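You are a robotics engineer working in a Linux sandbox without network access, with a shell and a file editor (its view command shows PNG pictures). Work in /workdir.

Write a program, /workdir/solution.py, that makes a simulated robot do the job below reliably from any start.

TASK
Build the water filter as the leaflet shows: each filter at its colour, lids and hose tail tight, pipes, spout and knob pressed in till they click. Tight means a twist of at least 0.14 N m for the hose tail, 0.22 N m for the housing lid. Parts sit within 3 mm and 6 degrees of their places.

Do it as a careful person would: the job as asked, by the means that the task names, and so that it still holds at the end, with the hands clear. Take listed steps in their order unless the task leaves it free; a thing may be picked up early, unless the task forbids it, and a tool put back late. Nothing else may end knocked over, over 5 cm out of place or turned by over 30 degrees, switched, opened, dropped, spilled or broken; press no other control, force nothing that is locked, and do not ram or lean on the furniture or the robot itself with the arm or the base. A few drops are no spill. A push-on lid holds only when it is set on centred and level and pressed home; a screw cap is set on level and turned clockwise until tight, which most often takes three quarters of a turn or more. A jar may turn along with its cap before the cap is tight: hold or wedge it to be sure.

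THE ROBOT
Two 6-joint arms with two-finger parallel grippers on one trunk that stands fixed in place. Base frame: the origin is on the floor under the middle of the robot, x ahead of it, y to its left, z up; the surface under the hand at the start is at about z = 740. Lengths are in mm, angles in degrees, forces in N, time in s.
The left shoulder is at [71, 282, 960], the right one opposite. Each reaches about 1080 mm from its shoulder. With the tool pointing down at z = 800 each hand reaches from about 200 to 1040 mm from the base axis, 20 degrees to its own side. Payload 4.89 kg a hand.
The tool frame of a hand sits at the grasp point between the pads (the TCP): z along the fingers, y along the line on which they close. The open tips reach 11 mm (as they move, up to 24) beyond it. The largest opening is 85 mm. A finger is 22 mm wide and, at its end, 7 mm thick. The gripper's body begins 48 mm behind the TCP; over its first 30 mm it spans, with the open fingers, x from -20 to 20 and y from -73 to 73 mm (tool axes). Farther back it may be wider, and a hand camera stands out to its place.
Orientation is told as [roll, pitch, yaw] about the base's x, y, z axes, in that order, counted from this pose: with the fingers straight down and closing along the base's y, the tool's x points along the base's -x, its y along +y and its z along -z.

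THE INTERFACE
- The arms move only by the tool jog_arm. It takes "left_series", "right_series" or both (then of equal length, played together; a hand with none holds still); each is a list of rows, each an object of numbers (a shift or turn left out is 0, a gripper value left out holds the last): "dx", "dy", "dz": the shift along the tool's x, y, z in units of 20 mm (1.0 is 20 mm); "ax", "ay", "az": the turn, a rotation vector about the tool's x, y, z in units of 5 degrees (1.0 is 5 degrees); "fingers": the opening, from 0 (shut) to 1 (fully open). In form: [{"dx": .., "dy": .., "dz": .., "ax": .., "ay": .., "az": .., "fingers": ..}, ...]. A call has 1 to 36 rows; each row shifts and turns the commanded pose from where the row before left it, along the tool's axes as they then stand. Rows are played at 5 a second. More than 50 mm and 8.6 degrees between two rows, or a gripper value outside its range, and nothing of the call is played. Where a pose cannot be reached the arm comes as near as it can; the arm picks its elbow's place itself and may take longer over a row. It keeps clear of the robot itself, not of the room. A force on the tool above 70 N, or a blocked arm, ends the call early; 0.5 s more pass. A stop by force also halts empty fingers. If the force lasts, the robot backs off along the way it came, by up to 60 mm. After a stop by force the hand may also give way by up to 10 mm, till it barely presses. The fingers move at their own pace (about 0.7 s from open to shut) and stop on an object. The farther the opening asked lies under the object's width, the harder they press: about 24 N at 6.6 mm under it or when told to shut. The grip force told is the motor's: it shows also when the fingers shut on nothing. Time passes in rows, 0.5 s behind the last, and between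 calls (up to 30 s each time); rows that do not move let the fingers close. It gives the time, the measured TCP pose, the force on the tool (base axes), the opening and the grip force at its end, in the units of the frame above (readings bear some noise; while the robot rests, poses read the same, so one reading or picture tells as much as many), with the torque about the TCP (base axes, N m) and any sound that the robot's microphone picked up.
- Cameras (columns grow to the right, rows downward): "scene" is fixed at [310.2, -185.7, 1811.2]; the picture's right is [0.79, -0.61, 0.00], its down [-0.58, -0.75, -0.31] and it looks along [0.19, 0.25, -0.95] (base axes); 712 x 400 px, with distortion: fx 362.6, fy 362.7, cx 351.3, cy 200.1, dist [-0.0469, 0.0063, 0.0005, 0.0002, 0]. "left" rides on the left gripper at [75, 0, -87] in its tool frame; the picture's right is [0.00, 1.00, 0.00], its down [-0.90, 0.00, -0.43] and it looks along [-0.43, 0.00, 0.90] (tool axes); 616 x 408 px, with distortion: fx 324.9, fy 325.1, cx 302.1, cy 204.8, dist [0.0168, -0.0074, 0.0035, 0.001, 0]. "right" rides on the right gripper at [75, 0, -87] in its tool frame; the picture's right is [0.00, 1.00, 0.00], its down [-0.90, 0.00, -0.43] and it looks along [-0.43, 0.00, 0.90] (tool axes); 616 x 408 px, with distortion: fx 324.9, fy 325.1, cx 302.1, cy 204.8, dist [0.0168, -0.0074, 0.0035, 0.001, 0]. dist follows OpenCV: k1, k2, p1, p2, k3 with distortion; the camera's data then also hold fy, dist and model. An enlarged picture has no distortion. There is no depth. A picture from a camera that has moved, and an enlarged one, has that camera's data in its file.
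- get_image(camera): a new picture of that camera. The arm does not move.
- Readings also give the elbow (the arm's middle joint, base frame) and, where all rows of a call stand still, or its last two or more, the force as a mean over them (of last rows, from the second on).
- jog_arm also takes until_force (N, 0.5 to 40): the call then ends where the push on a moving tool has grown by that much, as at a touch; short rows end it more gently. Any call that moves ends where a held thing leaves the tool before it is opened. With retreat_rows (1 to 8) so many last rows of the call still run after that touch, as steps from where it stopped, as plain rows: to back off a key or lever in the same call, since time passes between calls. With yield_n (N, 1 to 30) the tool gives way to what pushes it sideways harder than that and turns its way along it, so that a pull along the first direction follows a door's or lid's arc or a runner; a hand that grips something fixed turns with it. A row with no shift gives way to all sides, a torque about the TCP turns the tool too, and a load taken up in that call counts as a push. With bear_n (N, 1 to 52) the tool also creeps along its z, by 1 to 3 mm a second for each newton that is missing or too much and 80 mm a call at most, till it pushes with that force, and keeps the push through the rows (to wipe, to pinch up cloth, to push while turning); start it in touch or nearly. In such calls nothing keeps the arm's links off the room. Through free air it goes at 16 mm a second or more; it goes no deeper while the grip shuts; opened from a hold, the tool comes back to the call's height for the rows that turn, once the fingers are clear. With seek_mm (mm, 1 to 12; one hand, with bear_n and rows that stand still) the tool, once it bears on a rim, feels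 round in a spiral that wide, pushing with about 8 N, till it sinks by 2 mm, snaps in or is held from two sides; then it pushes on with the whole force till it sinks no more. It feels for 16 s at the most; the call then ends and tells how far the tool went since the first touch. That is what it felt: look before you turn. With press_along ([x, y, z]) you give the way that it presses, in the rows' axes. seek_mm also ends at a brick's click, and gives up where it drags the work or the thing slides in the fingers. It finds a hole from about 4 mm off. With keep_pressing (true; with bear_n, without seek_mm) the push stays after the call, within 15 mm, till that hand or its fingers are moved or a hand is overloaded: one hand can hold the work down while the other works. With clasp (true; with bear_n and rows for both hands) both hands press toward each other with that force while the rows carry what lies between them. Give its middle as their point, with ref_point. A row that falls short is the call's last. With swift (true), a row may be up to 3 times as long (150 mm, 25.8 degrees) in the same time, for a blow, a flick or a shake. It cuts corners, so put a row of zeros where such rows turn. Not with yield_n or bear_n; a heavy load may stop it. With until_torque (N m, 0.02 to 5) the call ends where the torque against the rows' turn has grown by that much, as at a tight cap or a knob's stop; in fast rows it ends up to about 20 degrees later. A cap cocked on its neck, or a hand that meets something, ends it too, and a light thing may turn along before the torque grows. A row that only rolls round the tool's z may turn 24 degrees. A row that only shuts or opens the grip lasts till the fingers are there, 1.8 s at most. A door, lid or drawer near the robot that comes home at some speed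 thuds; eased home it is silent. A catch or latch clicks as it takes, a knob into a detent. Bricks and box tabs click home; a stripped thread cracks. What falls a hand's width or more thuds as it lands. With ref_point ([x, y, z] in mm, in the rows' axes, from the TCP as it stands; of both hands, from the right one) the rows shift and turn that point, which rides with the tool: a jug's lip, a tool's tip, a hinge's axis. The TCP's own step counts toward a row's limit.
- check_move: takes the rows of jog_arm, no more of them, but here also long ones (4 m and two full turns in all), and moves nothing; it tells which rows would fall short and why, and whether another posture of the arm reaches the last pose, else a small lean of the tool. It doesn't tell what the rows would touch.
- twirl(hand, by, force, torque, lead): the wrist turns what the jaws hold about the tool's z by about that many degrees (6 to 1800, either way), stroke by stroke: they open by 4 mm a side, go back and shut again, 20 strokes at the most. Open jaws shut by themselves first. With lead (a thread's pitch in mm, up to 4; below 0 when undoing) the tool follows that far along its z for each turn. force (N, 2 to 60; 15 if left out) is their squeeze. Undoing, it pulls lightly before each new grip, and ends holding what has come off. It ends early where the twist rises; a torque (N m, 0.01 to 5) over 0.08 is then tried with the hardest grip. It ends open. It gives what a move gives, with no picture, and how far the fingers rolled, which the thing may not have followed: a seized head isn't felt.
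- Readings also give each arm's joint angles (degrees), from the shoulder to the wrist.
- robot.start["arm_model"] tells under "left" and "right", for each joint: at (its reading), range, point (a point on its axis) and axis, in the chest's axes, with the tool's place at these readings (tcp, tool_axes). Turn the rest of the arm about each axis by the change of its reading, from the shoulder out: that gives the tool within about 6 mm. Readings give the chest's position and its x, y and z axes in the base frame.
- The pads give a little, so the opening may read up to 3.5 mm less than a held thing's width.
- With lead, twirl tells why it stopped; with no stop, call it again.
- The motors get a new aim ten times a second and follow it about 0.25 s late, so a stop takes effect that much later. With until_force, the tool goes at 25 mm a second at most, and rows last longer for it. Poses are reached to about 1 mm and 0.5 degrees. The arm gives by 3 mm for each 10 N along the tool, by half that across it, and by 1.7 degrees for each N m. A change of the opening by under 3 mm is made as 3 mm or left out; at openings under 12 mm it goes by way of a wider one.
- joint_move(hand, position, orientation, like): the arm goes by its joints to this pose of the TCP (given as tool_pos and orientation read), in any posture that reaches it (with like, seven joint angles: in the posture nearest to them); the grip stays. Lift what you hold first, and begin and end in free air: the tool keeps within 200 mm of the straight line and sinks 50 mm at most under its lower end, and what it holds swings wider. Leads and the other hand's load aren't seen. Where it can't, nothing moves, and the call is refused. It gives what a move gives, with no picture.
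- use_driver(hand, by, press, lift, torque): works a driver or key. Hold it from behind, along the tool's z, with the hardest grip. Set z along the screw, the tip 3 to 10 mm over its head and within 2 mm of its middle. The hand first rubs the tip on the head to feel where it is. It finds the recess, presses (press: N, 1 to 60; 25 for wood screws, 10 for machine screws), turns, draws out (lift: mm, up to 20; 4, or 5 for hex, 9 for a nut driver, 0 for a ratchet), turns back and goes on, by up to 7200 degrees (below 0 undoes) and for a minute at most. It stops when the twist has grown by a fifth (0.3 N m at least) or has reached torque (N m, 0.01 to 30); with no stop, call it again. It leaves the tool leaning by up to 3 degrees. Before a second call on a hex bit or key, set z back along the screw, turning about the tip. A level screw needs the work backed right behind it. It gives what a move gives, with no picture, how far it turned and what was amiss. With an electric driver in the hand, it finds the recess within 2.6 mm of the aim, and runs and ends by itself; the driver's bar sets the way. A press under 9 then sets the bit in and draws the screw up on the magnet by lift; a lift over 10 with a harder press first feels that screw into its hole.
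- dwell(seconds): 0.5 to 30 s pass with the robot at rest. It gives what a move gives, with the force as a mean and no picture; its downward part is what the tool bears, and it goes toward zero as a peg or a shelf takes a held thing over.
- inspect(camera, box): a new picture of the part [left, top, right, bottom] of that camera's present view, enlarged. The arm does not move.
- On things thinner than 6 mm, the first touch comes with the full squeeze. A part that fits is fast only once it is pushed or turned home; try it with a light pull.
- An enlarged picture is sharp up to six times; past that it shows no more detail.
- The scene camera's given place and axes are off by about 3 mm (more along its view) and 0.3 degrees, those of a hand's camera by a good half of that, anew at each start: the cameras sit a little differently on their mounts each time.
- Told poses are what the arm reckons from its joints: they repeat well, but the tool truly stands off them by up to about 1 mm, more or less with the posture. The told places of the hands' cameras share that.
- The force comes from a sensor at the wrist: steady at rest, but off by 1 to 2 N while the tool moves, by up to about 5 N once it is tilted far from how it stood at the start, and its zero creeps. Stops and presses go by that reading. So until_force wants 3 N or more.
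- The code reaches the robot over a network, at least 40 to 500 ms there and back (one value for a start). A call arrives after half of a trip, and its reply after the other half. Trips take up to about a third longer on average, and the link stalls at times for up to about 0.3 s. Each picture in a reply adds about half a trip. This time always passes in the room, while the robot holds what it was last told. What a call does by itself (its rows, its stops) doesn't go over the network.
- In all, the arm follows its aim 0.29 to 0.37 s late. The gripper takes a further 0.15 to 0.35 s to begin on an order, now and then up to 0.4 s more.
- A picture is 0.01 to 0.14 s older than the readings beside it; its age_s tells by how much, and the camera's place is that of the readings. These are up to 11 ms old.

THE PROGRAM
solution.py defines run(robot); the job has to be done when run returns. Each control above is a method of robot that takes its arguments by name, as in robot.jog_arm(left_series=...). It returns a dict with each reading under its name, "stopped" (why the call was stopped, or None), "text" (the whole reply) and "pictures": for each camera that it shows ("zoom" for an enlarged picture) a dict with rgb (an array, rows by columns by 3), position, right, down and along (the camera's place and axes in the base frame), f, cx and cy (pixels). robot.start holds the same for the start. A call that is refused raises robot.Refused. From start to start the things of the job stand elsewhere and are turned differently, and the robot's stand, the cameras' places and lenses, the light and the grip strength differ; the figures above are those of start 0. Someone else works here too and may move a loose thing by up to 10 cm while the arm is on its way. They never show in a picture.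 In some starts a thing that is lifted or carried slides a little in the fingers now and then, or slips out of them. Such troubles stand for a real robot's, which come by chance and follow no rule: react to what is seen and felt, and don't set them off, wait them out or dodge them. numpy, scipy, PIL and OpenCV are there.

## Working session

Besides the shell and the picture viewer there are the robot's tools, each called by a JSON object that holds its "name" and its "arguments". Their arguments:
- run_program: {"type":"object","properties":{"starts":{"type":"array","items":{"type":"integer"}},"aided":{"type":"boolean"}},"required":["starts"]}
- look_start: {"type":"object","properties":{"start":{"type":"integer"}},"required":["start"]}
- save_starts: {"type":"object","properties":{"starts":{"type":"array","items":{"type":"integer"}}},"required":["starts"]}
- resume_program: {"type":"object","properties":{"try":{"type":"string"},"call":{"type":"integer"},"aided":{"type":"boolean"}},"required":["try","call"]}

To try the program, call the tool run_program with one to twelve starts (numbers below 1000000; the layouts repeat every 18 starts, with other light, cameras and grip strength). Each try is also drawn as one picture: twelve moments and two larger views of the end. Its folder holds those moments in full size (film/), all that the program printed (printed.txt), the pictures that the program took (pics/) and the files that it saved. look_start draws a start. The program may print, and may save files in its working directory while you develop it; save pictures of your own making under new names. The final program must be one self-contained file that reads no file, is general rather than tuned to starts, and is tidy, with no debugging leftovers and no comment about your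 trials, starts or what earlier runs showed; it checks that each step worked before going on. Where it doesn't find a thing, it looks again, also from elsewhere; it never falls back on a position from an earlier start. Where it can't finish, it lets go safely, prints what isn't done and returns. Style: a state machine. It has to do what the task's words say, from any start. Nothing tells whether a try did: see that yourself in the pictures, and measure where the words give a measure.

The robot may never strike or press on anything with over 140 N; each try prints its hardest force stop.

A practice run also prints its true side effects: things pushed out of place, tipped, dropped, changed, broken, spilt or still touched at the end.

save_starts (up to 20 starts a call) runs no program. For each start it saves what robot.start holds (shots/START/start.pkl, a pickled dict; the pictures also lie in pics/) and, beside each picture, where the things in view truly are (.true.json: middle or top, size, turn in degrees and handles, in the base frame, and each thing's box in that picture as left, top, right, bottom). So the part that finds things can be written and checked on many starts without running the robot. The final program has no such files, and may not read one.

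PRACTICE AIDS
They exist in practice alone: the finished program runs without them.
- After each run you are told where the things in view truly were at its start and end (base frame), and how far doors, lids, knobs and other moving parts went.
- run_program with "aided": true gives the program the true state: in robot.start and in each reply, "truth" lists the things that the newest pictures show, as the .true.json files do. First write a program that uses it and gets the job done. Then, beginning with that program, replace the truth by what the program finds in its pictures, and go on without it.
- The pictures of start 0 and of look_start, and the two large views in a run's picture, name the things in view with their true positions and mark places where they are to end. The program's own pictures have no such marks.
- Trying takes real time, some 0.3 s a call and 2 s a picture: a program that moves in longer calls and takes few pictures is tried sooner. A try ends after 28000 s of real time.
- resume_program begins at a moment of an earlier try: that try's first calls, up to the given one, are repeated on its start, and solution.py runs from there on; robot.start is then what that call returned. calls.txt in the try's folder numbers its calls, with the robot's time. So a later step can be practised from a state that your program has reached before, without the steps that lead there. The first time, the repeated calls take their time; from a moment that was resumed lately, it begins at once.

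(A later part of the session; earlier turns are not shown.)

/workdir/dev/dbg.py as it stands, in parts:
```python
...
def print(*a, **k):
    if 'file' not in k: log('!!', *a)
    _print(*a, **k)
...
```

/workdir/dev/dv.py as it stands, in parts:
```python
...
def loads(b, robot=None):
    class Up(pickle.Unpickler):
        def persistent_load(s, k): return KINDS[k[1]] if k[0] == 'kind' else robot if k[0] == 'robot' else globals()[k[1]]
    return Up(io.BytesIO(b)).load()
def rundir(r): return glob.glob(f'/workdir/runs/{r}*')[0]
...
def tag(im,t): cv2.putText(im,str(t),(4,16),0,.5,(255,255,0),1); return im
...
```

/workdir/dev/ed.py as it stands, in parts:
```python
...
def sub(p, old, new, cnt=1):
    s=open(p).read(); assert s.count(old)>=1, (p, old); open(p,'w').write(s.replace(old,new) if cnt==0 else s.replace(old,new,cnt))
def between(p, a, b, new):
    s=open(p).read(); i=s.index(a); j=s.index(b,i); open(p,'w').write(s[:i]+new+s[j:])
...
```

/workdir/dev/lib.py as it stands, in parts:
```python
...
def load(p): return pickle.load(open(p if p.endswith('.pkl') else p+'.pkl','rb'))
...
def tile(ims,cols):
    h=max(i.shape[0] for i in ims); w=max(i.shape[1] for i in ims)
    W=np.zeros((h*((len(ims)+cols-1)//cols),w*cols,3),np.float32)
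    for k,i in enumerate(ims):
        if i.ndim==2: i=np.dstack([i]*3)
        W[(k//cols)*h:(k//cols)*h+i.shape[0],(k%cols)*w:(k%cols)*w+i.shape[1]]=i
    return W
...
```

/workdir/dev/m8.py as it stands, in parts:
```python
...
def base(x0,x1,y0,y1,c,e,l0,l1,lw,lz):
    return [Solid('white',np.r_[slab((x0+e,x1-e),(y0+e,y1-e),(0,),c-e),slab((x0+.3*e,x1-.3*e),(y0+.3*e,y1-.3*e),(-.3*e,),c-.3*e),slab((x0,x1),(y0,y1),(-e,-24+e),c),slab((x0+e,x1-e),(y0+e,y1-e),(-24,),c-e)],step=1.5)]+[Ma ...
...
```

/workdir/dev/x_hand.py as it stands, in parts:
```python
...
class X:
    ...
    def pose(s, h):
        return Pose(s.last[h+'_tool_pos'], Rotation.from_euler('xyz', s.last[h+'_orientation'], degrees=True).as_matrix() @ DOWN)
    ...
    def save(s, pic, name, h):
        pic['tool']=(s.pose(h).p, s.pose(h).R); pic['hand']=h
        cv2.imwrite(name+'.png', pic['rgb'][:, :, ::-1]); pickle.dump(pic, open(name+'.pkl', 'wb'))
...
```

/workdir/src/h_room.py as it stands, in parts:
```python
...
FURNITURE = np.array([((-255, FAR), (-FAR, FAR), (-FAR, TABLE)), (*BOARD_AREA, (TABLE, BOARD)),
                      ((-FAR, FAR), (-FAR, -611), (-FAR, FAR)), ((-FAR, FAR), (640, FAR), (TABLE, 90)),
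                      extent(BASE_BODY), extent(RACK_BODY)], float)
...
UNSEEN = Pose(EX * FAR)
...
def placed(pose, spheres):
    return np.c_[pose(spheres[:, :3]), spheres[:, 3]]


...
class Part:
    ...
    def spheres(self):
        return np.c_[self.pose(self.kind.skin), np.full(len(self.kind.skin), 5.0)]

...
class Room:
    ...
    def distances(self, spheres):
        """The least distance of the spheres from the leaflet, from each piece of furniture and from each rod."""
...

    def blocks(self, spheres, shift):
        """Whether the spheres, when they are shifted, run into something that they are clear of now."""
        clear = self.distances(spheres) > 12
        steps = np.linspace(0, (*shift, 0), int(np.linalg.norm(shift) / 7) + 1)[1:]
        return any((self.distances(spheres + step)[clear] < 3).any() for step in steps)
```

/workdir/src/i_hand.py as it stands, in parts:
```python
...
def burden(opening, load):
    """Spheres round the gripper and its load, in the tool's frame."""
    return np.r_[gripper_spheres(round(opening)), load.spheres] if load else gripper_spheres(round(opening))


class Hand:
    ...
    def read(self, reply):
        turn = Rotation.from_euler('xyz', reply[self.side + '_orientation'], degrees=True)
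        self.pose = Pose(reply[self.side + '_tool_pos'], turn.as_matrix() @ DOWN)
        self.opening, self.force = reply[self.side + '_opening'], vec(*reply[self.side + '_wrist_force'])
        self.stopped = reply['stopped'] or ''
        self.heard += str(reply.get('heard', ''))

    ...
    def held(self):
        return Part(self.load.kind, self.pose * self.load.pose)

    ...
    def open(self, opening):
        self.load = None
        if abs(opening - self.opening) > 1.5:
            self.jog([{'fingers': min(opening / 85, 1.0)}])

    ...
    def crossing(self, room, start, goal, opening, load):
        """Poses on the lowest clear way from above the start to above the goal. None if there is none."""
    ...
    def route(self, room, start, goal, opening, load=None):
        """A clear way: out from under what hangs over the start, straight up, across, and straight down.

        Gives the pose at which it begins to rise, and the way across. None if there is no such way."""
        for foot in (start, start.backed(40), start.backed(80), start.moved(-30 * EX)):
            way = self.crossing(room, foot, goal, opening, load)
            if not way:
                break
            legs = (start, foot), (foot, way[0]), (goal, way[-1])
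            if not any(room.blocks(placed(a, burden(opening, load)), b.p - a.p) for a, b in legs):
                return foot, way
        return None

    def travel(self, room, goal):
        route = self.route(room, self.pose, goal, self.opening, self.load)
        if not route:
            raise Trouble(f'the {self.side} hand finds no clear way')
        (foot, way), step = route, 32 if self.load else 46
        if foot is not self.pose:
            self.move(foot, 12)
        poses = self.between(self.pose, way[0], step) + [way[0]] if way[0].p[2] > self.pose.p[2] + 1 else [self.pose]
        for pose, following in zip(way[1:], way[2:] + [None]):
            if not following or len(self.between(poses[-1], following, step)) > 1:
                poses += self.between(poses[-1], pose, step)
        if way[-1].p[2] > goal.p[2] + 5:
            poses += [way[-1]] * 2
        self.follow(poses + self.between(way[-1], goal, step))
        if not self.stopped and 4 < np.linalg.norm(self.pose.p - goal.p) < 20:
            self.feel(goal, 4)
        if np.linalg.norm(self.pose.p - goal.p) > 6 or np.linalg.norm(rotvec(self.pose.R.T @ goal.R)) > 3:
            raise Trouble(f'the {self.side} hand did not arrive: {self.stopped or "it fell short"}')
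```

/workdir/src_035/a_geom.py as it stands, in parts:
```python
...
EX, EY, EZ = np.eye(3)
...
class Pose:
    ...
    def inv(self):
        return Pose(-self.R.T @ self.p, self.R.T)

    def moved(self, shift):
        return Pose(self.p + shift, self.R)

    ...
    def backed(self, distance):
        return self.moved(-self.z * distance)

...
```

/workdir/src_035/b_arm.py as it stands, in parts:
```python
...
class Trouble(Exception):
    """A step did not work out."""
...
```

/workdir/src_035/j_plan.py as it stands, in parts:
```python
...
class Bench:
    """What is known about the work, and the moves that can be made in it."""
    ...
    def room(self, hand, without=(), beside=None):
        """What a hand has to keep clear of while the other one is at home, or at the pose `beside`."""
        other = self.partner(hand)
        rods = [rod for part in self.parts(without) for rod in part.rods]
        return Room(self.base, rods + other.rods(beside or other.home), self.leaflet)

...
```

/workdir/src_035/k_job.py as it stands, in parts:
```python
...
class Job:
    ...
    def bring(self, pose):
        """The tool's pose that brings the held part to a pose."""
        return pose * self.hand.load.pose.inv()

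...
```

```bash
cd /workdir && cat src/e_base.py src/f_kinds.py; cat dev/dv.py dev/mk.sh dev/ed.py
```

```text
# ---------------------------------------------------------------- the base and its surroundings
# The base's frame lies on its top face, in the middle pocket, with x away from the labels.

BOARD, TABLE, POCKET = -24.0, -34.0, -14.0
STATIONS = (85.0, 0.0, -85.0)
STUD, SHAFT, CUP_WELL, SPOUT_HOLE = (42.0, 142.0), (-32.0, 142.0), (-24.0, -150.0), (47.0, -150.0)
PIPE_HOLE = 47.0
RACK_HOLES = [(54.5, -241.0 - 46 * k, -21.0) for k in range(4)]
BOARD_AREA = (-222, 113), (-410, 388)
LEAFLET_WIDTH = 415


def rectangle(x, y, z=0.0):
    return box_points(x, y, (z,))[[0, 1, 3, 2]]


def label(y, inset=0.0):
    return rectangle((-46 + inset, -33 - inset), (y - 26 + inset, y + 26 - inset))


BASE_OUTLINE = [Solid('white', np.vstack([slab((-64.8 + k, 64.8 - k), (-187.5 + k, 167.5 - k), z, 10 - k) for k, z in
                                          ((2.3, (0, BOARD)), (0.7, (-0.7,)), (0, (-2.3, BOARD + 2.3)))]), step=3),
                Mark('dark', circle(7.3, centre=SPOUT_HOLE))]
BASE_OUTLINE += [Mark('shade', label(y), step=1.5) for y in STATIONS]
BASE_OUTLINE += [Mark('dark', circle(5.85, centre=(PIPE_HOLE, y))) for y in STATIONS]


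def spot_base(view, height):
    """Searches a view for the white slab with its three labels. Gives its pose and how well it fits."""
    pitch, half = 4.0, 52
    cells = np.mgrid[-half:half + 1, -half:half + 1].transpose(1, 2, 0) * pitch
    ground = np.dstack([*(np.mgrid[-100:180, -180:180] * pitch), np.zeros((280, 360))]) + (*view.camera.p[:2], height)
    pixels = view.project(ground)
    seen, blue = view.shows(pixels), sample(view.log[..., 2], pixels)
    image = np.where(seen, blue, np.median(blue[seen])).astype(np.float32)
    guesses = []
    for yaw in range(-180, 180, 4):
        x, y = (cells @ rot(EZ, yaw)[:2, :2]).transpose(2, 0, 1)
        face = (abs(x) < 65) & (abs(y + 10) < 177)
        marks = (abs(x + 39.5) < 7) & (abs(wrap(y, 85)) < 26) & (abs(y) < 120)
        border = (abs(x) < 85) & (abs(y + 10) < 197) & ~face
        template = (face & ~marks) / (face & ~marks).sum() - 0.5 * marks / marks.sum() - 0.5 * border / border.sum()
        _, score, _, (column, row) = cv2.minMaxLoc(cv2.filter2D(image, -1, template.astype(np.float32)))
        guesses.append((score, yaw, ground[row, column]))
    guesses.sort(key=lambda guess: -guess[0])
    fits = [fit([view], BASE_OUTLINE, upright(p, yaw), (10, 10, 8, 0, 0, 4), (14, 8, 5, 3, 2, 1.5))
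            for _, yaw, p in guesses[:3]]
    return max(fits, key=lambda found: found[1])


def spot_leaflet(views, base):
    """The frame at the middle of the leaflet's foot, where its paper stands out from the table."""
    cells, guesses = np.mgrid[126:300:3, -450:410:8, :1].reshape(3, 58, -1).transpose(1, 2, 0), []
    for yaw in range(-22, 23):
        ground, total, count = (base * upright(EZ * TABLE, yaw))(cells), 0, 0.5
        for view in views:
            pixels = view.project(ground)
            seen, light = view.shows(pixels), sample(view.log[..., 0], pixels)
            seen = seen[2:] & seen[:-2]
            total, count = total + np.clip(light[2:] - light[:-2], -0.2, 0.2) * seen, count + seen
        edge = ndimage.uniform_filter1d(total / count, round(LEAFLET_WIDTH / 8), mode='constant')
        row, column = np.unravel_index(edge.argmax(), edge.shape)
        guesses.append((edge.max(), upright(ground[row + 1, column], base.yaw + yaw)))
    return max(guesses, key=lambda guess: guess[0])[1]


def base_white(view, base):
    """The colour that the camera gives to the base's white top."""
    spots = base([(x, y, 0) for x in (-25, 32, 57) for y in range(-115, 125, 8)])
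    return np.log(np.median(sample(view.rgb, view.project(spots)), 0) + 8)



# ---------------------------------------------------------------- the parts
# A part's frame lies at the bottom of its axis as it is to stand in the filter, with z up.
# A way to hold a part is a spin of the tool about that axis and a lean of the tool away from it.

LEANS = (0, *(sign * lean for lean in (10, 20, 30, 45, 55, 70, 90, 110, 135, 160) for sign in (1, -1)))


class Kind:
    """What is known beforehand about a sort of part."""

    symmetry = 15                               # it looks the same after a turn by this angle
    entry = 14.0                                # how far above its seat it first meets the rest
    proud = 3.5                                 # how far above its seat it may stop before it is made fast
    slack = 3.0                                 # how far above its seat it may seem to be in the end
    drop = 0.0                                  # how far above its seat it is let go
    lift = 30.0                                 # how far it is lifted before it is carried off
    spins = range(0, 360, 15)                   # spins of the tool with which it can be held
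    leans = (0, 10, -10, 20, -20, 30, -30)      # leans of the tool with which it can be seated
    lying = None                                # height and tilt of its frame when it lies on its side
    waist = None                                # least lean, height and width of a better hold from the side
    flips = False                               # it can rest upside down
    holes = 0                                   # the one end that has holes: 1 the top, -1 the bottom
    torque, lead = None, None                   # twist with which it is screwed on, and its thread's pitch
    clicks = False                              # it is pressed in
    vantage = None                              # where, from its seat, the lower end of a tube shows against the board
    contrast = 0.45                             # the least share of its outline that shows where it is seated

    def __init__(self, name, colour, outline, rods, hold, width, bite, **traits):
        """rods: the cylinders (end, end, radius) that bound it. The jaws take it at the point `hold`,
        where it is `width` wide, and their tips reach `bite` beyond."""
        self.name, self.colour, self.outline, self.silhouette = name, colour, outline, outline[0]
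        self.rods, self.hold, self.width, self.bite = rods, vec(*hold), width, bite
        self.in_hand = outline
        self.__dict__.update(traits)
        self.seating = list(itertools.product(self.spins, self.leans))
        self.bodies = [body for feature in outline for body in feature.bodies]
        self.skin = np.vstack([Pose(point, rot(swing(EZ, unit(b - a))))(circle(radius, 0, 8 if radius > 6 else 3))
                               for a, b, radius in rods
                               for point in np.linspace(a, b, int(np.linalg.norm(b - a) / 20) + 2)])
        corners = np.vstack(self.bodies)
        self.middle = (corners.min(0) + corners.max(0)) / 2
        self.height, self.radius = corners[:, 2].max(), np.ptp(corners[:, 0]) / 2
        self.size = math.hypot(self.height, 2 * self.radius)

    def handling(self):
        """All the ways to hold it."""
        return itertools.product(self.spins, LEANS)

    def grasp(self, spin, lean):
        """The tool's pose in the part's frame, and the part's width between the jaws."""
        hold, width, bite = self.hold, self.width, self.bite
        if self.waist and abs(lean) >= self.waist[0]:
            hold, width, bite = EZ * self.waist[1], self.waist[2], min(9, self.waist[2] / 2)
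        elif abs(lean) > 40:
            bite = min(bite, hold[2] / 3.5, 12)
        return Pose(R=rot(EZ, spin)) * tool_pose(hold, 0, lean).backed(tip_reach(width) - bite), width

    def rests(self):
        """The ways in which it can lie on a level face, with its middle over the origin."""
        poses = [upright((0, 0, 0), yaw) for yaw in range(0, 90 if self.symmetry == 90 else 1, 15)]
        if self.lying:
            poses += [upright(EZ * self.lying[0], yaw) * Pose(R=rot(EY, self.lying[1])) for yaw in range(0, 360, 15)]
        if self.flips:
            poses.append(Pose(EZ * self.height, rot(EY, 180)))
        return [pose.moved(pose(self.middle) * (-1, -1, 0)) for pose in poses]


class BentTube(Kind):
    """A tube bent into a J, with its hook towards -x. It is seated by its bend; a fallen one is taken at any site."""

    spins, symmetry, clicks, proud, lift = (0,), 360, True, 6.0, 52.0

    def __init__(self, name, span, top, drop, bends, radius, lean, vantage):
        a, (first, second) = np.linspace(0, np.pi / 2, 7), bends
        line = np.vstack([[(0, 0, 0)], np.c_[first * (np.cos(a) - 1), 0 * a, top + first * (np.sin(a) - 1)],
                          np.c_[second * (1 - np.sin(a)) - span, 0 * a, top + second * (np.cos(a) - 1)],
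                          [(-span, 0, top - drop)]])
        knots, bend = line[[0, 1, 4, 7, 8, 11, 14, 15]], np.mean(bends)
        ends = [End('white', circle(radius - 1.2), step=0.3), Crest('dark', line[1:8], radius)]
        super().__init__(name, 'rod', [Tube(None, line, radius)], [(a, b, radius) for a, b in zip(knots, knots[1:])],
                         (-0.5 * bend, 0, top - 0.4 * bend), 2 * radius, 9,
                         leans=(lean,), lying=(radius, 90), in_hand=ends, vantage=vec(*vantage))
        self.hook = Tube(None, line[4:], radius)
        self.sites = [Pose(EZ * z) for z in range(20, top - first - 10, 25)]
        self.sites += [Pose(line[7:9].mean(0), rot(EY, 90)), Pose(line[-2:].mean(0))]

    def handling(self):
        itself, fingers = Room(Pose(), self.rods), gripper_spheres(round(self.width + 14))
        return [way for way in itertools.product(Kind.spins, (90, -90, 75, -75, 105, -105), self.sites)
                if itself.gaps(placed(self.grasp(*way)[0], fingers))[1] > 1]

    def grasp(self, spin, lean, site=None):
        if not site:
            return super().grasp(spin, lean)
        bite = self.width / 2 - 0.5 - 11 * abs(math.cos(math.radians(lean)))
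        tool = tool_pose((0, 0, 0), spin, lean).backed(tip_reach(self.width) - bite)
        return site * tool, self.width


def stack(*cylinders):
    return [(EZ * bottom, EZ * top, radius) for radius, bottom, top in cylinders]


def cartridge(name, colour, cue):
    outline = [Solid(cue, drum((20, 0), (20, 82), (20.3, 82), (20.3, 94.5), (19, 96))), Mark('dark', circle(5, 96))]
    return Kind(name, colour, outline, stack((20.3, 0, 96)), (0, 0, 88), 40.5, 8,
                lying=(20.3, 90), waist=(55, 55, 40), holes=1, entry=86.0, drop=7.5)


FOOT = slab((-19.7, 19.7), (-19.7, 19.7), (0, 14), 4)
HOUSING = Kind('housing', 'clear',
               [Solid('blue', FOOT, drum((24.2, 14), (24.2, 85.5)), drum((28, 85.5), (28, 89)),
                      drum((23.7, 89), (23.7, 104)), step=2.5), Solid('blue', FOOT, step=0.8)],
               stack((26.3, 0, 14), (24.2, 14, 104), (28, 85.5, 89)), (0, 0, 87), 55.6, 16,
               lying=(23.5, 87), waist=(55, 55, 48.2), symmetry=90, contrast=0.15, slack=8.0)
FILTERS = [cartridge('sediment filter', 'yellow', 'yellow'), cartridge('carbon filter', 'black', 'dark'),
           cartridge('mineral filter', 'green', 'green')]
LID = Kind('lid', 'blue',
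           [Solid('blue', drum((28.8, 0), (28.8, 22), (26.3, 24.5)), drum((8.2, 24), (8.2, 35.5))),
            Mark(None, circle(8.2, 35.5), step=0.7), Mark('dark', circle(24.5), faces=-1)],
           stack((28.8, 0, 24.5), (8.2, 24, 36)), (0, 0, 14), 57.4, 7,
           lying=(28.8, 90), flips=True, leans=(0,), entry=21.0, proud=11.0, torque=0.3, lead=3)
KNOB = Kind('knob', 'red',
            [Solid('red', drum((14.9, 0), (14.9, 16.5), (11.8, 19.5)), step=0.8), Mark('dark', circle(4.5), faces=-1)],
            stack((14.9, 0, 19.5)), (0, 0, 10), 29.5, 6,
            lying=(14.9, 90), flips=True, holes=-1, leans=(0, 10, -10), entry=12.0, proud=6.0, clicks=True)
TAIL = Kind('hose tail', 'yellow',
            [Solid('yellow', drum((12.8, 0), (12.8, 13.3)), drum((4.85, 13), (4.85, 30), (3.8, 35)), step=0.8)],
            stack((12.8, 0, 13.3), (4.85, 13, 35)), (0, 0, 9), 25.6, 6,
            lying=(12.8, 90), waist=(90, 26, 9.7), leans=(0,), entry=11.0, proud=7.0, torque=0.2, lead=2)
CUP = Kind('drip cup', 'grey', [Mark('blue', circle(26, 25.5)), Solid(None, drum((26, 0), (26, 25.5)), step=4)],
           stack((26, 0, 26)), (0, 0, 21), 51.7, 5, lying=(26, 90), holes=1, leans=(0, 10, -10), contrast=0.12)
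SEAL = Kind('seal', 'orange', [Tube('red', circle(26.5, 1.75, 32), 1.75, True)], stack((28.3, 0, 3.5)),
            (0, -25.3, 1.75), 5.2, 1.75, leans=(0,), drop=25.5, contrast=0.35, slack=4.3)
PIPE = BentTube('link pipe', 47, 159, 37, (16, 16), 4, -20, (0, -42, 72))
SPOUT = BentTube('spout', 70, 185, 43.5, (31, 23), 5.3, -32, (0, 0, 66))
TUBES = PIPE, SPOUT
exec(open('/workdir/dev/lib.py').read())
import io,time
KINDS = {k.name: k for k in (*FILTERS, LID, KNOB, TAIL, SEAL, CUP, HOUSING, PIPE, SPOUT)}
TN = {'housing': 'filter housing', 'lid': 'housing lid', 'knob': 'flow knob', 'seal': 'housing seal'}
def loads(b, robot=None):
    class Up(pickle.Unpickler):
        def persistent_load(s, k): return KINDS[k[1]] if k[0] == 'kind' else robot if k[0] == 'robot' else globals()[k[1]]
    return Up(io.BytesIO(b)).load()
def rundir(r): return glob.glob(f'/workdir/runs/{r}*')[0]
def getv(r,n):
    d=load(f'{rundir(r)}/v{n:03d}') if isinstance(n,int) else load(n)
    v=View(d['pic'],Pose(*d['tool']),Pose(*d['mount']),d['opening'],d['white']); v.job=loads(d['job']); v.truth=d['truth']; v.state=d['state']; return v
def allv(r): return [(int(f[-7:-4]),getv(r,f)) for f in sorted(glob.glob(f'{rundir(r)}/v*.pkl'))]
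def crop(v,items,size=None,px=400,gain=1.25):
    """items: [(pose, features, colour)]"""
    pts=np.vstack([v.project(p(f.edges(p.inv()(v.camera.p))[0])) for p,fs,c in items[:1] for f in fs])
    c=(pts.min(0)+pts.max(0))/2; half=size/2 if size else np.ptp(pts,axis=0).max()*0.62+6; k=px/2/half
    M=np.array([[k,0,px/2-k*c[0]],[0,k,px/2-k*c[1]]]); im=cv2.warpAffine(v.rgb,M,(px,px),flags=cv2.INTER_CUBIC)*gain
    for p,fs,col in items:
        if col is None: continue
        for f in fs:
            q=f.edges(p.inv()(v.camera.p))[0]
            if len(q):
                for u in v.project(p(q))@M[:,:2].T+M[:,2]:
                    x,y=int(round(u[0])),int(round(u[1]))
                    if 0<=x<px-1 and 0<=y<px-1: im[y:y+2,x:x+2]=col
    return np.ascontiguousarray(im[::-1,::-1])
def tag(im,t): cv2.putText(im,str(t),(4,16),0,.5,(255,255,0),1); return im
CY,MG=(0,255,255),(255,0,255)
#!/bin/bash
# usage: mk.sh [python snippet] [resume pkl]
cd /workdir; cat src/*.py dev/dbg.py > solution.py; echo "$1" >> solution.py
if [ -n "$2" ]; then echo "RESUME='$(base64 -w0 $2)'" >> solution.py; fi
python3 -c "import ast;ast.parse(open('solution.py').read())"
import os; os.chdir('/workdir')
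def sub(p, old, new, cnt=1):
    s=open(p).read(); assert s.count(old)>=1, (p, old); open(p,'w').write(s.replace(old,new) if cnt==0 else s.replace(old,new,cnt))
def between(p, a, b, new):
    s=open(p).read(); i=s.index(a); j=s.index(b,i); open(p,'w').write(s[:i]+new+s[j:])
A,B,C,D,E,F,G,R,H,J,K=['src/'+f for f in sorted(os.listdir('src')) if f.endswith('.py')]
```

```bash
cd /workdir && cat > dev/x6.py <<'EOF'
exec(open('/workdir/dev/dv.py').read())
Bench.leaflet=UNSEEN
for r,f in (('026_start334','s507_carry'),('027_start346','s463_carry'),('023_start279','s444_carry')):
    _,now,b=pickle.load(open(f'/workdir/runs/{r}/{f}.pkl','rb')); job=loads(b)
    h=job.hand; m=job.move; bench=job.bench; room=bench.room(h); goal=job.bring(m.arrival); start=h.pose
    print(r,m.part.kind.name,'held',bench.base.inv()(h.held.pose.p).round(),h.held.pose.tilt, 'axis',(bench.base.R.T@h.held.pose.z).round(2), 'bodies',bench.base.inv()(h.held.spheres[:,:3]).min(0).round(),bench.base.inv()(h.held.spheres[:,:3]).max(0).round())
    for foot in (start, start.backed(40), start.backed(80), start.moved(-30 * EX)):
        way=h.crossing(room,foot,goal,h.opening,h.load)
        if not way: print('  no crossing'); continue
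        legs = (start, foot), (foot, way[0]), (goal, way[-1])
        out=[]
        for a,b_ in legs:
            sp=placed(a,burden(h.opening,h.load)); shift=b_.p-a.p
            d0=room.distances(sp)
            steps = np.linspace(0, (*shift, 0), int(np.linalg.norm(shift) / 7) + 1)[1:]
            if not len(steps): out.append(None); continue
            dm=np.min([room.distances(sp+s) for s in steps],0)
            bad=np.where((d0>12)&(dm<3))[0]
            out.append([(int(k),round(d0[k],1),round(dm[k],1), (room.centre[k-7].round(),room.radius[k-7].round()) if k>=7 else None) for k in bad])
        print('  ',out, round(way[0].p[2]-foot.p[2]))
EOF
python3 dev/x6.py
```

```text
026_start334 link pipe held [ 21. -61.  58.] 90.91384571311862 axis [-0.83  0.56 -0.02] bodies [-131.  -64.   29.] [23. 26. 60.]
   [None, [(29, np.float64(13.6), np.float64(1.9), (array([ 0.,  0., 78.]), np.float64(28.0))), (33, np.float64(16.5), np.float64(1.4), (array([ 0.,  0., 92.]), np.float64(29.0))), (35, np.float64(14.6), np.float64(-5.1), (array([  0., -85.,  92.]), np.float64(29.0)))], []] 119
   [[(29, np.float64(13.6), np.float64(2.9), (array([ 0.,  0., 78.]), np.float64(28.0))), (33, np.float64(16.5), np.float64(2.6), (array([ 0.,  0., 92.]), np.float64(29.0))), (35, np.float64(14.6), np.float64(-5.8), (array([  0., -85.,  92.]), np.float64(29.0)))], [], []] 81
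   [[(33, np.float64(16.5), np.float64(2.5), (array([ 0.,  0., 92.]), np.float64(29.0))), (35, np.float64(14.6), np.float64(-5.8), (array([  0., -85.,  92.]), np.float64(29.0)))], [], []] 42
   [[], [(35, np.float64(14.6), np.float64(-9.8), (array([  0., -85.,  92.]), np.float64(29.0)))], []] 119
027_start346 link pipe held [ 37. -66.  54.] 89.29871331007166 axis [-0.84  0.54  0.01] bodies [-116.  -69.   27.] [39. 18. 57.]
   [None, [(29, np.float64(14.9), np.float64(-1.2), (array([ 0.,  0., 78.]), np.float64(28.0))), (30, np.float64(15.9), np.float64(-0.3), (array([ -0., -85.,  78.]), np.float64(28.0))), (33, np.float64(18.1), np.float64(-1.7), (array([ 0.,  0., 92.]), np.float64(29.0))), (35, np.float64(19.0), np.float64(-0.8), (array([ -0., -85.,  92.]), np.float64(29.0)))], []] 93
   [[(30, np.float64(15.9), np.float64(-5.8), (array([ -0., -85.,  78.]), np.float64(28.0))), (35, np.float64(19.0), np.float64(-11.9), (array([ -0., -85.,  92.]), np.float64(29.0)))], [], []] 54
   [[(30, np.float64(15.9), np.float64(-5.6), (array([ -0., -85.,  78.]), np.float64(28.0))), (35, np.float64(19.0), np.float64(-11.3), (array([ -0., -85.,  92.]), np.float64(29.0))), (36, np.float64(48.7), np.float64(2.4), (array([ -0., -85., 109.]), np.float64(8.0)))], [], []] 16
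   [[], [(30, np.float64(15.3), np.float64(-6.5), (array([ -0., -85.,  78.]), np.float64(28.0))), (35, np.float64(18.6), np.float64(-16.6), (array([ -0., -85.,  92.]), np.float64(29.0)))], []] 93
023_start279 link pipe held [  37. -125.   59.] 90.77598555492864 axis [-0.97  0.23 -0.01] bodies [-128. -139.   30.] [ 37. -89.  61.]
   [None, [(35, np.float64(13.9), np.float64(-5.2), (array([  0., -85.,  92.]), np.float64(29.0)))], []] 143
   [[(35, np.float64(13.9), np.float64(-6.4), (array([  0., -85.,  92.]), np.float64(29.0)))], [], []] 104
   [[(35, np.float64(13.9), np.float64(-6.4), (array([  0., -85.,  92.]), np.float64(29.0)))], [], []] 41
   [[], [(35, np.float64(14.5), np.float64(0.5), (array([  0., -85.,  92.]), np.float64(29.0)))], []] 118
```

```bash
cd /workdir && cat dev/dbg.py dev/mki.sh; cat dev/l.py; ls runs/035_start420 | head; ls runs/035_start420/pics | head -20; sed -n 450,472p runs/035_start420/calls.txt | cut -c1-220
```

```text
# ================= development wrapper
import pickle, os, base64, io, traceback
LOG = open('log.txt', 'w')
def log(*a): print(*a, file=LOG, flush=True)
r1 = lambda v: np.round(np.array(v, float), 1).tolist()
KINDS = {k.name: k for k in (*FILTERS, LID, KNOB, TAIL, SEAL, CUP, HOUSING, PIPE, SPOUT)}
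TN = {'housing': 'filter housing', 'lid': 'housing lid', 'knob': 'flow knob', 'seal': 'housing seal'}
class Proxy:
    def __init__(s, robot, n=0): s.r, s.start, s.Refused, s.n, s.truth, s.job = robot, robot.start, robot.Refused, n, [], None
    def __getattr__(s, name):
        def call(**kw):
            try: rep = getattr(s.r, name)(**kw)
            except s.Refused as e: log('  REFUSED', name, e); raise
            s.n += 1
            if rep.get('truth'): s.truth = rep['truth']
            if name in ('get_image', 'inspect'):
                h = [h for h in s.job.hands if h.side == kw['camera']][0]
                pic = list(rep['pictures'].values())[0]
                pickle.dump(dict(pic=pic, tool=(h.pose.p, h.pose.R), mount=(h.mount.p, h.mount.R), white=h.white, opening=h.opening, truth=rep.get('truth'),
                                 job=dumps(s.job), state=s.job.now), open(f'v{s.n:03d}.pkl', 'wb'))
                log(f'  {s.n} {name} {h.side}')
            elif 'left_tool_pos' in rep:
                h = kw.get('hand') or ('left' if 'left_series' in kw else 'right')
                o = {k: v for k, v in kw.items() if 'series' not in k and k != 'hand'}
                ex = {k: v for k, v in rep.items() if not k.startswith(('left', 'right', 'chest')) and k not in ('text', 'time', 'pictures', 'truth', 'stopped')}
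                log(f"  {s.n} t{rep['time']} {h[0]} {name if name != 'jog_arm' else len(kw[h + '_series'])} {o or ''}", rep[h + '_tool_pos'], rep[h + '_orientation'], 'F', rep[h + '_wrist_force'], 'M', rep[h + '_moment'],
                    'op', rep[h + '_opening'], rep[h + '_finger_force'] or '', (rep['stopped'] or '').replace('the force on the tool changed by as much as was asked', 'TOUCH').split('; the commanded')[0].replace('stopped in ', '').replace(f' ({h} hand)', ''), ex or '')
            return rep
        return call
class Pk(pickle.Pickler):
    def persistent_id(s, o):
        if isinstance(o, Kind): return ('kind', o.name)
        if isinstance(o, Proxy): return ('robot', 0)
        if isinstance(o, type) and o.__name__ in ('Pose', 'Hand', 'Job', 'Bench', 'Part', 'Step', 'Move', 'Kinematics'): return ('class', o.__name__)
def dumps(o):
    f = io.BytesIO(); Pk(f, 2).dump(o); return f.getvalue()
def loads(b, robot=None):
    class Up(pickle.Unpickler):
        def persistent_load(s, k): return KINDS[k[1]] if k[0] == 'kind' else robot if k[0] == 'robot' else globals()[k[1]]
    return Up(io.BytesIO(b)).load()
def versus(job, part):
    tt = [t for t in job.robot.truth if t['name'] == TN.get(part.kind.name, part.kind.name)]
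    if not tt: return ''
    t = min(tt, key=lambda t: np.linalg.norm(part.middle - t['centre']))
    return f"err {r1(part.middle - t['centre'])} tilt {part.pose.tilt:.1f}/{t.get('tilt')}"
def spy(name, after):
    f = getattr(Job, name, None)
    if f:
        def g(self, *a, **k):
            before = (self.hand.load, self.bench.base); r = f(self, *a, **k); log('   ', name, *after(self, r, *before)); return r
        g.__name__ = name; setattr(Job, name, g)
def rel(a, b): d = b.inv() * a; return f'{r1(d.p)} {r1(rotvec(d.R))}'
spy('gauge', lambda j, r, load, base: (np.round(r, 2), 'vs nominal', rel(j.hand.load.pose, j.move.grasp.inv()), versus(j, j.hand.held)))
spy('find_seat', lambda j, r, load, base: (np.round(r, 2), rel(j.bench.base, base), r1(j.bench.base.p), round(j.bench.base.yaw, 2)))
_sight = sight
def sight(view, base, part, *a):
    pose, score = _sight(view, base, part, *a); log(f'    sight {score:.2f}', rel(pose, part.pose), versus(JOB, Part(part.kind, pose))); return pose, score
_seated = seated
def seated(view, kind, seat):
    pose, share = _seated(view, kind, seat)
    log(f'    check {share:.2f}', r1(pose.p - seat.p), round(pose.tilt, 1), versus(JOB, Part(kind, pose)), '| goal', versus(JOB, Part(kind, seat))); return pose, share
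_advance = Job.advance
def advance(self, state):
    self.now = state.__name__; m = self.move
    extra = ''
    if self.now == 'approach': extra = f'{m.part.kind.name} {m.hand.side} spin {m.spin} lean {m.lean} cost {m.cost:.1f} drop {m.drop} {"seat" if m.step else "aside"} from {r1(m.part.middle)} to {r1(m.goal.p)}'
    if self.hand.load and m: extra = f'gap {self.gap():.1f} off {r1((self.hand.held.pose.p - m.goal.p)[:2])}'
    log(f'[{self.robot.n}] {self.now.upper()} {extra}')
    pickle.dump((self.robot.n, self.now, dumps(self)), open(f's{self.robot.n:03d}_{self.now}.pkl', 'wb'))
    nxt = _advance(self, state)
    if self.now == 'survey':
        log('    base', r1(self.bench.base.p), round(self.bench.base.yaw, 2), [(p.kind.name[:4], *np.round(self.bench.base.inv()(p.middle)[:2]).astype(int).tolist(), round(p.pose.tilt)) for p in self.bench.loose])
    if STOP and STOP(self, nxt): return None
    return nxt
Job.advance = advance
Job.step = property(lambda j: next((s for k, s in enumerate(j.bench.steps) if not s.done and (ONLY is None or k in ONLY)), None))
_print = print
def print(*a, **k):
    if 'file' not in k: log('!!', *a)
    _print(*a, **k)
ONLY = RESUME = STOP = None
def run(robot):
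    global JOB
    if RESUME:
        n, now, b = pickle.loads(base64.b64decode(RESUME)); proxy = Proxy(robot, n); JOB = proxy.job = loads(b, proxy)
        state = getattr(JOB, now)
        while state: state = JOB.advance(state)
    else:
        proxy = Proxy(robot); JOB = proxy.job = Job(proxy); JOB.run()
    print('undone', [k for k, s in enumerate(JOB.bench.steps) if not s.done])
#!/bin/bash
# usage: mki.sh "SEED=..;DROPS={..};OTHER=.." [resume pkl]
cd /workdir; dev/mk.sh "$(cat dev/inject.py)
$1" $2
# compact log: l.py RUN [from] [to]
import sys,glob,re
f=glob.glob(f'/workdir/runs/{sys.argv[1]}*')[0]+'/log.txt'; a=int(sys.argv[2]) if len(sys.argv)>2 else 0; b=int(sys.argv[3]) if len(sys.argv)>3 else 9999
n=0; state=''
for l in open(f):
    m=re.match(r'\[(\d+)\] (\w+)',l)
    if m: n=int(m[1]); state=m[2]
    if not a<=n<=b or 'get_image' in l: continue
    if state=='SURVEY' and re.match(r'  \d+ t',l): continue
    if m and state in('PLAN',): continue
    l=re.sub(r' M \[.*?\]','',l.rstrip()); l=re.sub(r"\{?'stopped in row.*",'',l); l=l.replace(', ',',').replace("'",'')
    if l.startswith('    base'): l=l[:330]
    print(l[:330])
calls.txt
film
film.png
pics
printed.txt
solution.py
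000_left.json
000_left.png
000_right.json
000_right.png
000_scene.json
000_scene.png
006_left.json
006_left.png
008_left.json
008_left.png
011_left.json
011_left.png
013_left.json
013_left.png
016_left.json
016_left.png
020_right.json
020_right.png
022_right.json
022_right.png
450 1074.5 s jog_arm
451 1076.0 s jog_arm
452 1077.9 s jog_arm
453 1079.9 s jog_arm
454 1082.0 s jog_arm
455 1082.2 s get_image
456 1084.1 s jog_arm
457 1084.3 s get_image
458 1086.8 s jog_arm
459 1087.0 s get_image
460 1089.2 s jog_arm
461 1089.4 s get_image
462 1091.3 s jog_arm
463 1091.4 s get_image
464 1093.1 s jog_arm
465 1093.3 s get_image
466 1095.2 s jog_arm
467 1095.3 s get_image
468 1097.8 s jog_arm
469 1101.5 s jog_arm
470 1101.6 s get_image
471 1103.9 s jog_arm
472 1104.0 s get_image
```

{"name": "save_starts", "arguments": {"starts": [419,420]}}

```text
shots/419: start.pkl, pics/000_scene.true.json, pics/000_right.true.json, pics/000_left.true.json
shots/420: start.pkl, pics/000_scene.true.json, pics/000_right.true.json, pics/000_left.true.json
```

```bash
cd /workdir && cat runs/035_start420/printed.txt; echo; cat runs/035_start419/printed.txt; cat runs/035_start420/pics/006_left.json; echo; ls runs/035_start420/pics/*.png | sed 's/.*\///' | tr '\n' ' '; echo; ls runs/035_start419/pics/*.png | sed 's/.*\///' | tr '\n' ' '; cat dev/lib.py; cat src/c_view.py | sed -n 1,96p
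```

```text
Trouble: the hose tail was missed.
Trouble: the lid slipped out of the fingers.
Trouble: the link pipe was missed.
Trouble: no link pipe is in sight and in reach.

Trouble: the lid is not where it was.
Trouble: the lid slipped out of the fingers.
Trouble: the link pipe was missed.
Trouble: no link pipe is in sight and in reach.
{"position": [428.9, 0.3, 1229.0], "right": [0.0005, 1.0, 0.0001], "down": [0.9021, -0.0005, 0.4314], "along": [0.4314, -0.0002, -0.9021], "f": 324.9, "cx": 302.1, "cy": 204.8, "fy": 325.1, "dist": [0.0168, -0.0074, 0.0035, 0.001, 0], "model": "radial", "age_s": 0.041}
000_left.png 000_right.png 000_scene.png 006_left.png 008_left.png 011_left.png 013_left.png 016_left.png 020_right.png 022_right.png 024_right.png 028_right.png 034_right.png 037_right.png 039_right.png 045_right.png 049_right.png 055_right.png 058_right.png 060_right.png 068_right.png 074_left.png 084_left.png 086_left.png 088_left.png 091_left.png 093_left.png 095_left.png 098_left.png 103_right.png 105_right.png 107_right.png 109_right.png 113_right.png 119_right.png 121_right.png 128_right.png 134_right.png 136_right.png 146_left.png 151_left.png 154_left.png 162_left.png 167_left.png 169_left.png 171_left.png 182_left.png 185_left.png 190_left.png 193_left.png 195_left.png 200_left.png 202_left.png 208_left.png 210_left.png 212_left.png 217_left.png 220_left.png 225_left.png 227_left.png 233_left.png 236_left.png 241_left.png 243_left.png 245_left.png 251_left.png 253_left.png 258_left.png 260_left.png 262_left.png 268_left.png 270_left.png 275_left.png 277_left.png 279_left.png 285_left.png 288_left.png 294_left.png 296_left.png 301_left.png 310_left.png 313_left.png 319_left.png 322_left.png 327_left.png 335_left.png 344_left.png 352_left.png 355_left.png 361_left.png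 364_left.png 369_left.png 377_left.png 380_left.png 385_left.png 392_left.png 394_left.png 396_left.png 398_left.png 402_right.png 404_right.png 406_right.png 408_right.png 410_right.png 412_right.png 414_right.png 418_right.png 423_right.png 425_right.png 427_right.png 436_right.png 438_right.png 443_right.png 446_right.png 448_right.png 457_right.png 459_right.png 464_right.png 467_right.png 473_right.png 478_right.png 480_right.png 482_right.png 494_right.png 504_right.png 506_right.png 508_right.png 510_right.png 513_right.png 515_right.png 517_right.png 520_left.png 522_left.png 524_left.png 526_left.png 535_right.png 539_right.png 540_left.png 547_left.png 548_right.png 551_left.png 558_left.png 566_left.png 582_right.png 584_right.png 594_right.png 596_right.png 598_right.png 603_left.png 605_left.png 607_left.png 609_left.png 617_left.png 621_left.png 622_right.png 628_right.png 629_left.png 633_right.png 635_right.png 652_right.png 
000_left.png 000_right.png 000_scene.png 006_left.png 008_left.png 010_left.png 013_left.png 015_left.png 019_right.png 021_right.png 023_right.png 027_right.png 033_right.png 036_right.png 038_right.png 044_right.png 048_right.png 054_right.png 057_right.png 059_right.png 068_right.png 072_right.png 078_right.png 081_right.png 090_right.png 096_right.png 099_right.png 107_right.png 113_right.png 115_right.png 117_right.png 128_right.png 131_right.png 137_right.png 139_right.png 141_right.png 146_right.png 151_left.png 156_left.png 159_left.png 161_left.png 166_left.png 168_left.png 174_left.png 176_left.png 178_left.png 184_left.png 187_left.png 192_left.png 194_left.png 197_left.png 202_left.png 204_left.png 210_left.png 212_left.png 214_left.png 220_left.png 222_left.png 227_left.png 229_left.png 231_left.png 237_left.png 240_left.png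 246_left.png 248_left.png 254_left.png 262_left.png 265_left.png 272_left.png 274_left.png 279_left.png 288_left.png 291_left.png 297_left.png 299_left.png 305_left.png 313_left.png 321_left.png 325_left.png 329_left.png 331_left.png 333_left.png 335_left.png 339_right.png 341_right.png 343_right.png 345_right.png 348_right.png 350_right.png 352_right.png 355_right.png 360_right.png 362_right.png 365_right.png 374_right.png 376_right.png 386_right.png 388_right.png 390_right.png 392_right.png 394_right.png 396_right.png 399_left.png 401_left.png 403_left.png 405_left.png 409_left.png 414_left.png 416_left.png 418_left.png 427_left.png 431_right.png 437_right.png 439_right.png 445_right.png 450_right.png 452_right.png 454_right.png 463_right.png 473_right.png 475_right.png 477_right.png 480_right.png 482_right.png 484_right.png 486_right.png 490_left.png 492_left.png 494_left.png 496_left.png 505_right.png 510_right.png 511_left.png 517_left.png 518_right.png 521_left.png 535_left.png 537_left.png 548_left.png 550_left.png 552_left.png 554_left.png 558_right.png 560_right.png 562_right.png 564_right.png 566_right.png 568_right.png 570_right.png 572_right.png 574_right.png 577_left.png 579_left.png 581_left.png 584_left.png 586_left.png 594_left.png 598_left.png 599_right.png 605_right.png 606_left.png 609_right.png 611_right.png 613_right.png 628_right.png import pickle,glob,sys,os,json
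for f in sorted(glob.glob('/workdir/src/*.py')): exec(compile(open(f).read(),f,'exec'))
np.set_printoptions(suppress=True,linewidth=200)
def load(p): return pickle.load(open(p if p.endswith('.pkl') else p+'.pkl','rb'))
def save(img,name='v'): cv2.imwrite(f'/workdir/dev/{name}.png', np.clip(img,0,255).astype(np.uint8)[:,:,::-1] if img.ndim==3 else np.clip(img,0,255).astype(np.uint8))
def tile(ims,cols):
    h=max(i.shape[0] for i in ims); w=max(i.shape[1] for i in ims)
    W=np.zeros((h*((len(ims)+cols-1)//cols),w*cols,3),np.float32)
    for k,i in enumerate(ims):
        if i.ndim==2: i=np.dstack([i]*3)
        W[(k//cols)*h:(k//cols)*h+i.shape[0],(k%cols)*w:(k%cols)*w+i.shape[1]]=i
    return W
def ortho(v,z,x0,x1,y0,y1,res):
    X,Y=np.meshgrid(np.arange(x1,x0,-res),np.arange(y1,y0,-res),indexing='ij')
    uv=v.project(np.dstack([X,Y,np.full_like(X,z)]))
    return sample(v.rgb,uv)*v.inside(uv)[...,None]
def dots(im,uv,col=(0,255,255),k=1):
    for u in (uv+.5)*k-.5:
        if 0<=u[0]<im.shape[1]-1 and 0<=u[1]<im.shape[0]-1: im[int(round(u[1])),int(round(u[0]))]=col
def overlay(v,pose,features,im=None,col=(0,255,255),k=1):
    if im is None: im=cv2.resize(v.rgb,None,fx=k,fy=k,interpolation=cv2.INTER_CUBIC)*1.3
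    for f in features:
        p=f.edges(pose.inv()(v.camera.p))[0]
        if len(p): dots(im,v.project(pose(p)),col,k)
    return im
def topose(s,h): return Pose(s[h+'_tool_pos'], Rotation.from_euler('xyz', s[h+'_orientation'], degrees=True).as_matrix() @ DOWN)

# ---------------------------------------------------------------- pictures

MOUNT = Pose((75, 0, -86.6), rot(EY, -25.5) @ rot(EZ, 90))

# A cue is a mix of the logarithms of red, green and blue that is higher on a thing than around it.
CUES = {'blue': (-1, 0, 1), 'red': (1, -1, 0), 'yellow': (0, 1, -1), 'green': (-1, 1, 0),
        'dark': (-0.4, -0.4, -0.2), 'shade': (0, -0.2, -0.8), 'white': (-0.2, 0.2, 1)}


def sample(image, pixels):
    flat = np.asarray(pixels, np.float32).reshape(-1, 2)
    count = len(flat)
    grid = np.resize(flat, (count // 512 + 1, 512, 2))
    values = cv2.remap(image, grid, None, cv2.INTER_LINEAR, borderMode=cv2.BORDER_REPLICATE)
    return values.reshape((-1,) + image.shape[2:])[:count].reshape(np.shape(pixels)[:-1] + image.shape[2:])


def box_points(x, y, z):
    return np.array(list(itertools.product(x, y, z)), float)


def extent(points):
    return np.c_[points.min(0), points.max(0)]


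def tip_reach(opening):
    """How far the finger tips stand beyond the tool point."""
    return math.sqrt(57.0 ** 2 - (opening / 2 - 5) ** 2) - 32.5


def finger_blocks(opening):
    half, tip = opening / 2, tip_reach(opening)
    for side in (-1, 1):
        yield box_points((-11, 11), side * vec(half, half + 8), (tip, tip - 40))
        yield np.r_[box_points((-8, 8), side * vec(half, half + 14), (tip - 5,)),
                    box_points((-14, 14), side * vec(half - 3, half + 30), (tip - 42,))]
        yield np.r_[box_points((-20, 20), side * vec(half - 2, half + 30), (tip - 38,)),
                    box_points((-20, 20), side * vec(10, half + 36), (-55,))]


class View:
    """A picture of a hand's camera, with the place that it was taken from."""

    def __init__(self, picture, tool, mount=MOUNT, opening=85.0, white=np.zeros(3)):
        self.rgb = picture['rgb'].astype(np.float32)
        self.log = (np.log(self.rgb + 8) - white).astype(np.float32)
        self.size = self.rgb.shape[1::-1]
        self.tool, self.camera = tool, tool * mount
        self.f = vec(picture['f'], picture.get('fy', picture['f']))
        self.c = vec(picture['cx'], picture['cy'])
        self.dist = np.array(picture.get('dist', np.zeros(5)), float)
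        self.hidden = self.fill([tool(block) for block in finger_blocks(opening)])

    def project(self, points):
        q = (np.asarray(points, float) - self.camera.p) @ self.camera.R
        depth = np.maximum(q[..., 2], 1.0)
        x, y = np.clip(q[..., 0] / depth, -2, 2), np.clip(q[..., 1] / depth, -2, 2)
        k1, k2, p1, p2, k3 = self.dist
        r2 = x * x + y * y
        gain = 1 + r2 * (k1 + r2 * (k2 + r2 * k3))
        return np.stack([x * gain + 2 * p1 * x * y + p2 * (r2 + 2 * x * x),
                         y * gain + 2 * p2 * x * y + p1 * (r2 + 2 * y * y)], -1) * self.f + self.c

    def on_plane(self, pixels, z):
        matrix = np.array([[self.f[0], 0, self.c[0]], [0, self.f[1], self.c[1]], [0, 0, 1]])
        q = cv2.undistortPoints(np.array(pixels, float).reshape(-1, 1, 2), matrix, self.dist)[:, 0]
        rays = np.c_[q, np.ones(len(q))] @ self.camera.R.T
        return self.camera.p + rays * ((z - self.camera.p[2]) / np.minimum(rays[:, 2:], -1e-3))

    def scale(self, point):
        """Pixels to the millimetre at a point."""
        return self.f[0] / max((point - self.camera.p) @ self.camera.z, 1.0)

    def inside(self, pixels, margin=2):
        return np.all((pixels >= margin) & (pixels < np.array(self.size) - 1 - margin), -1)

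    def shows(self, pixels):
        return self.inside(pixels) & (sample(self.hidden, pixels) == 0)

    def without(self, bodies, spared=0):
        """The same view with these convex bodies blanked out, but for the pixels of a mask."""
        view = copy.copy(self)
        view.hidden = self.hidden | (self.fill(bodies) > spared)
        return view

    def fill(self, bodies):
        """Mask of the pixels that these convex bodies cover."""
        mask = np.zeros(self.size[::-1], np.uint8)
        for body in bodies:
            if ((body - self.camera.p) @ self.camera.z).max() < 10:
                continue
            corners = np.round(np.clip(self.project(body), -4000, 4000) * 4).astype(np.int32)
            cv2.fillConvexPoly(mask, cv2.convexHull(corners), 1, shift=2)
        return mask
```

```bash
cd /workdir && python3 - <<'EOF'
exec(open('dev/ed.py').read())
between(R,'    def blocks(self, spheres, shift):','        steps = ','''    def hooks(self, spheres, shift):
        """Whether the spheres, when they are shifted, run into a tube that they are clear of now."""
        clear = (self.distances(spheres) > 10) & np.r_[np.zeros(1 + len(FURNITURE), bool), self.radius < 6]
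''')
sub(H,"room.blocks(","room.hooks(")
sub(H,'''        route = self.route(room, self.pose, goal, self.opening, self.load)
        if not route:
            raise Trouble(f'the {self.side} hand finds no clear way')
        (foot, way), step = route, 32 if self.load else 46
''','''        task = room, self.pose, goal, self.opening, self.load
        foot, way = self.route(*task) or (self.pose, self.crossing(*task))
        if not way:
            raise Trouble(f'the {self.side} hand finds no clear way')
        step = 32 if self.load else 46
''')
EOF
tail -8 src/h_room.py
cat > dev/x7.py <<'EOF'
exec(open('/workdir/dev/dv.py').read())
r=sys.argv[1]; ims=[]
for n in sys.argv[2:]:
    f=glob.glob(f'{rundir(r)}/pics/{int(n):03d}_*.png')[0]
    im=cv2.imread(f)[:,:,::-1].astype(np.float32)
    ims.append(tag(np.ascontiguousarray(cv2.resize(im,None,fx=.7,fy=.7)[::-1,::-1]),n))
save(tile(ims,4))
EOF
python3 dev/x7.py 035_start420 385 392 402 414 418 423 427 436 438 443 446 448 457 459 464 467
```

```text
        each = self.distances(spheres)
        return each.min(), each[1 + len(FURNITURE) + len(FITTINGS):].min(initial=FAR), each[0]

    def hooks(self, spheres, shift):
        """Whether the spheres, when they are shifted, run into a tube that they are clear of now."""
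        clear = (self.distances(spheres) > 10) & np.r_[np.zeros(1 + len(FURNITURE), bool), self.radius < 6]
        steps = np.linspace(0, (*shift, 0), int(np.linalg.norm(shift) / 7) + 1)[1:]
        return any((self.distances(spheres + step)[clear] < 3).any() for step in steps)
```

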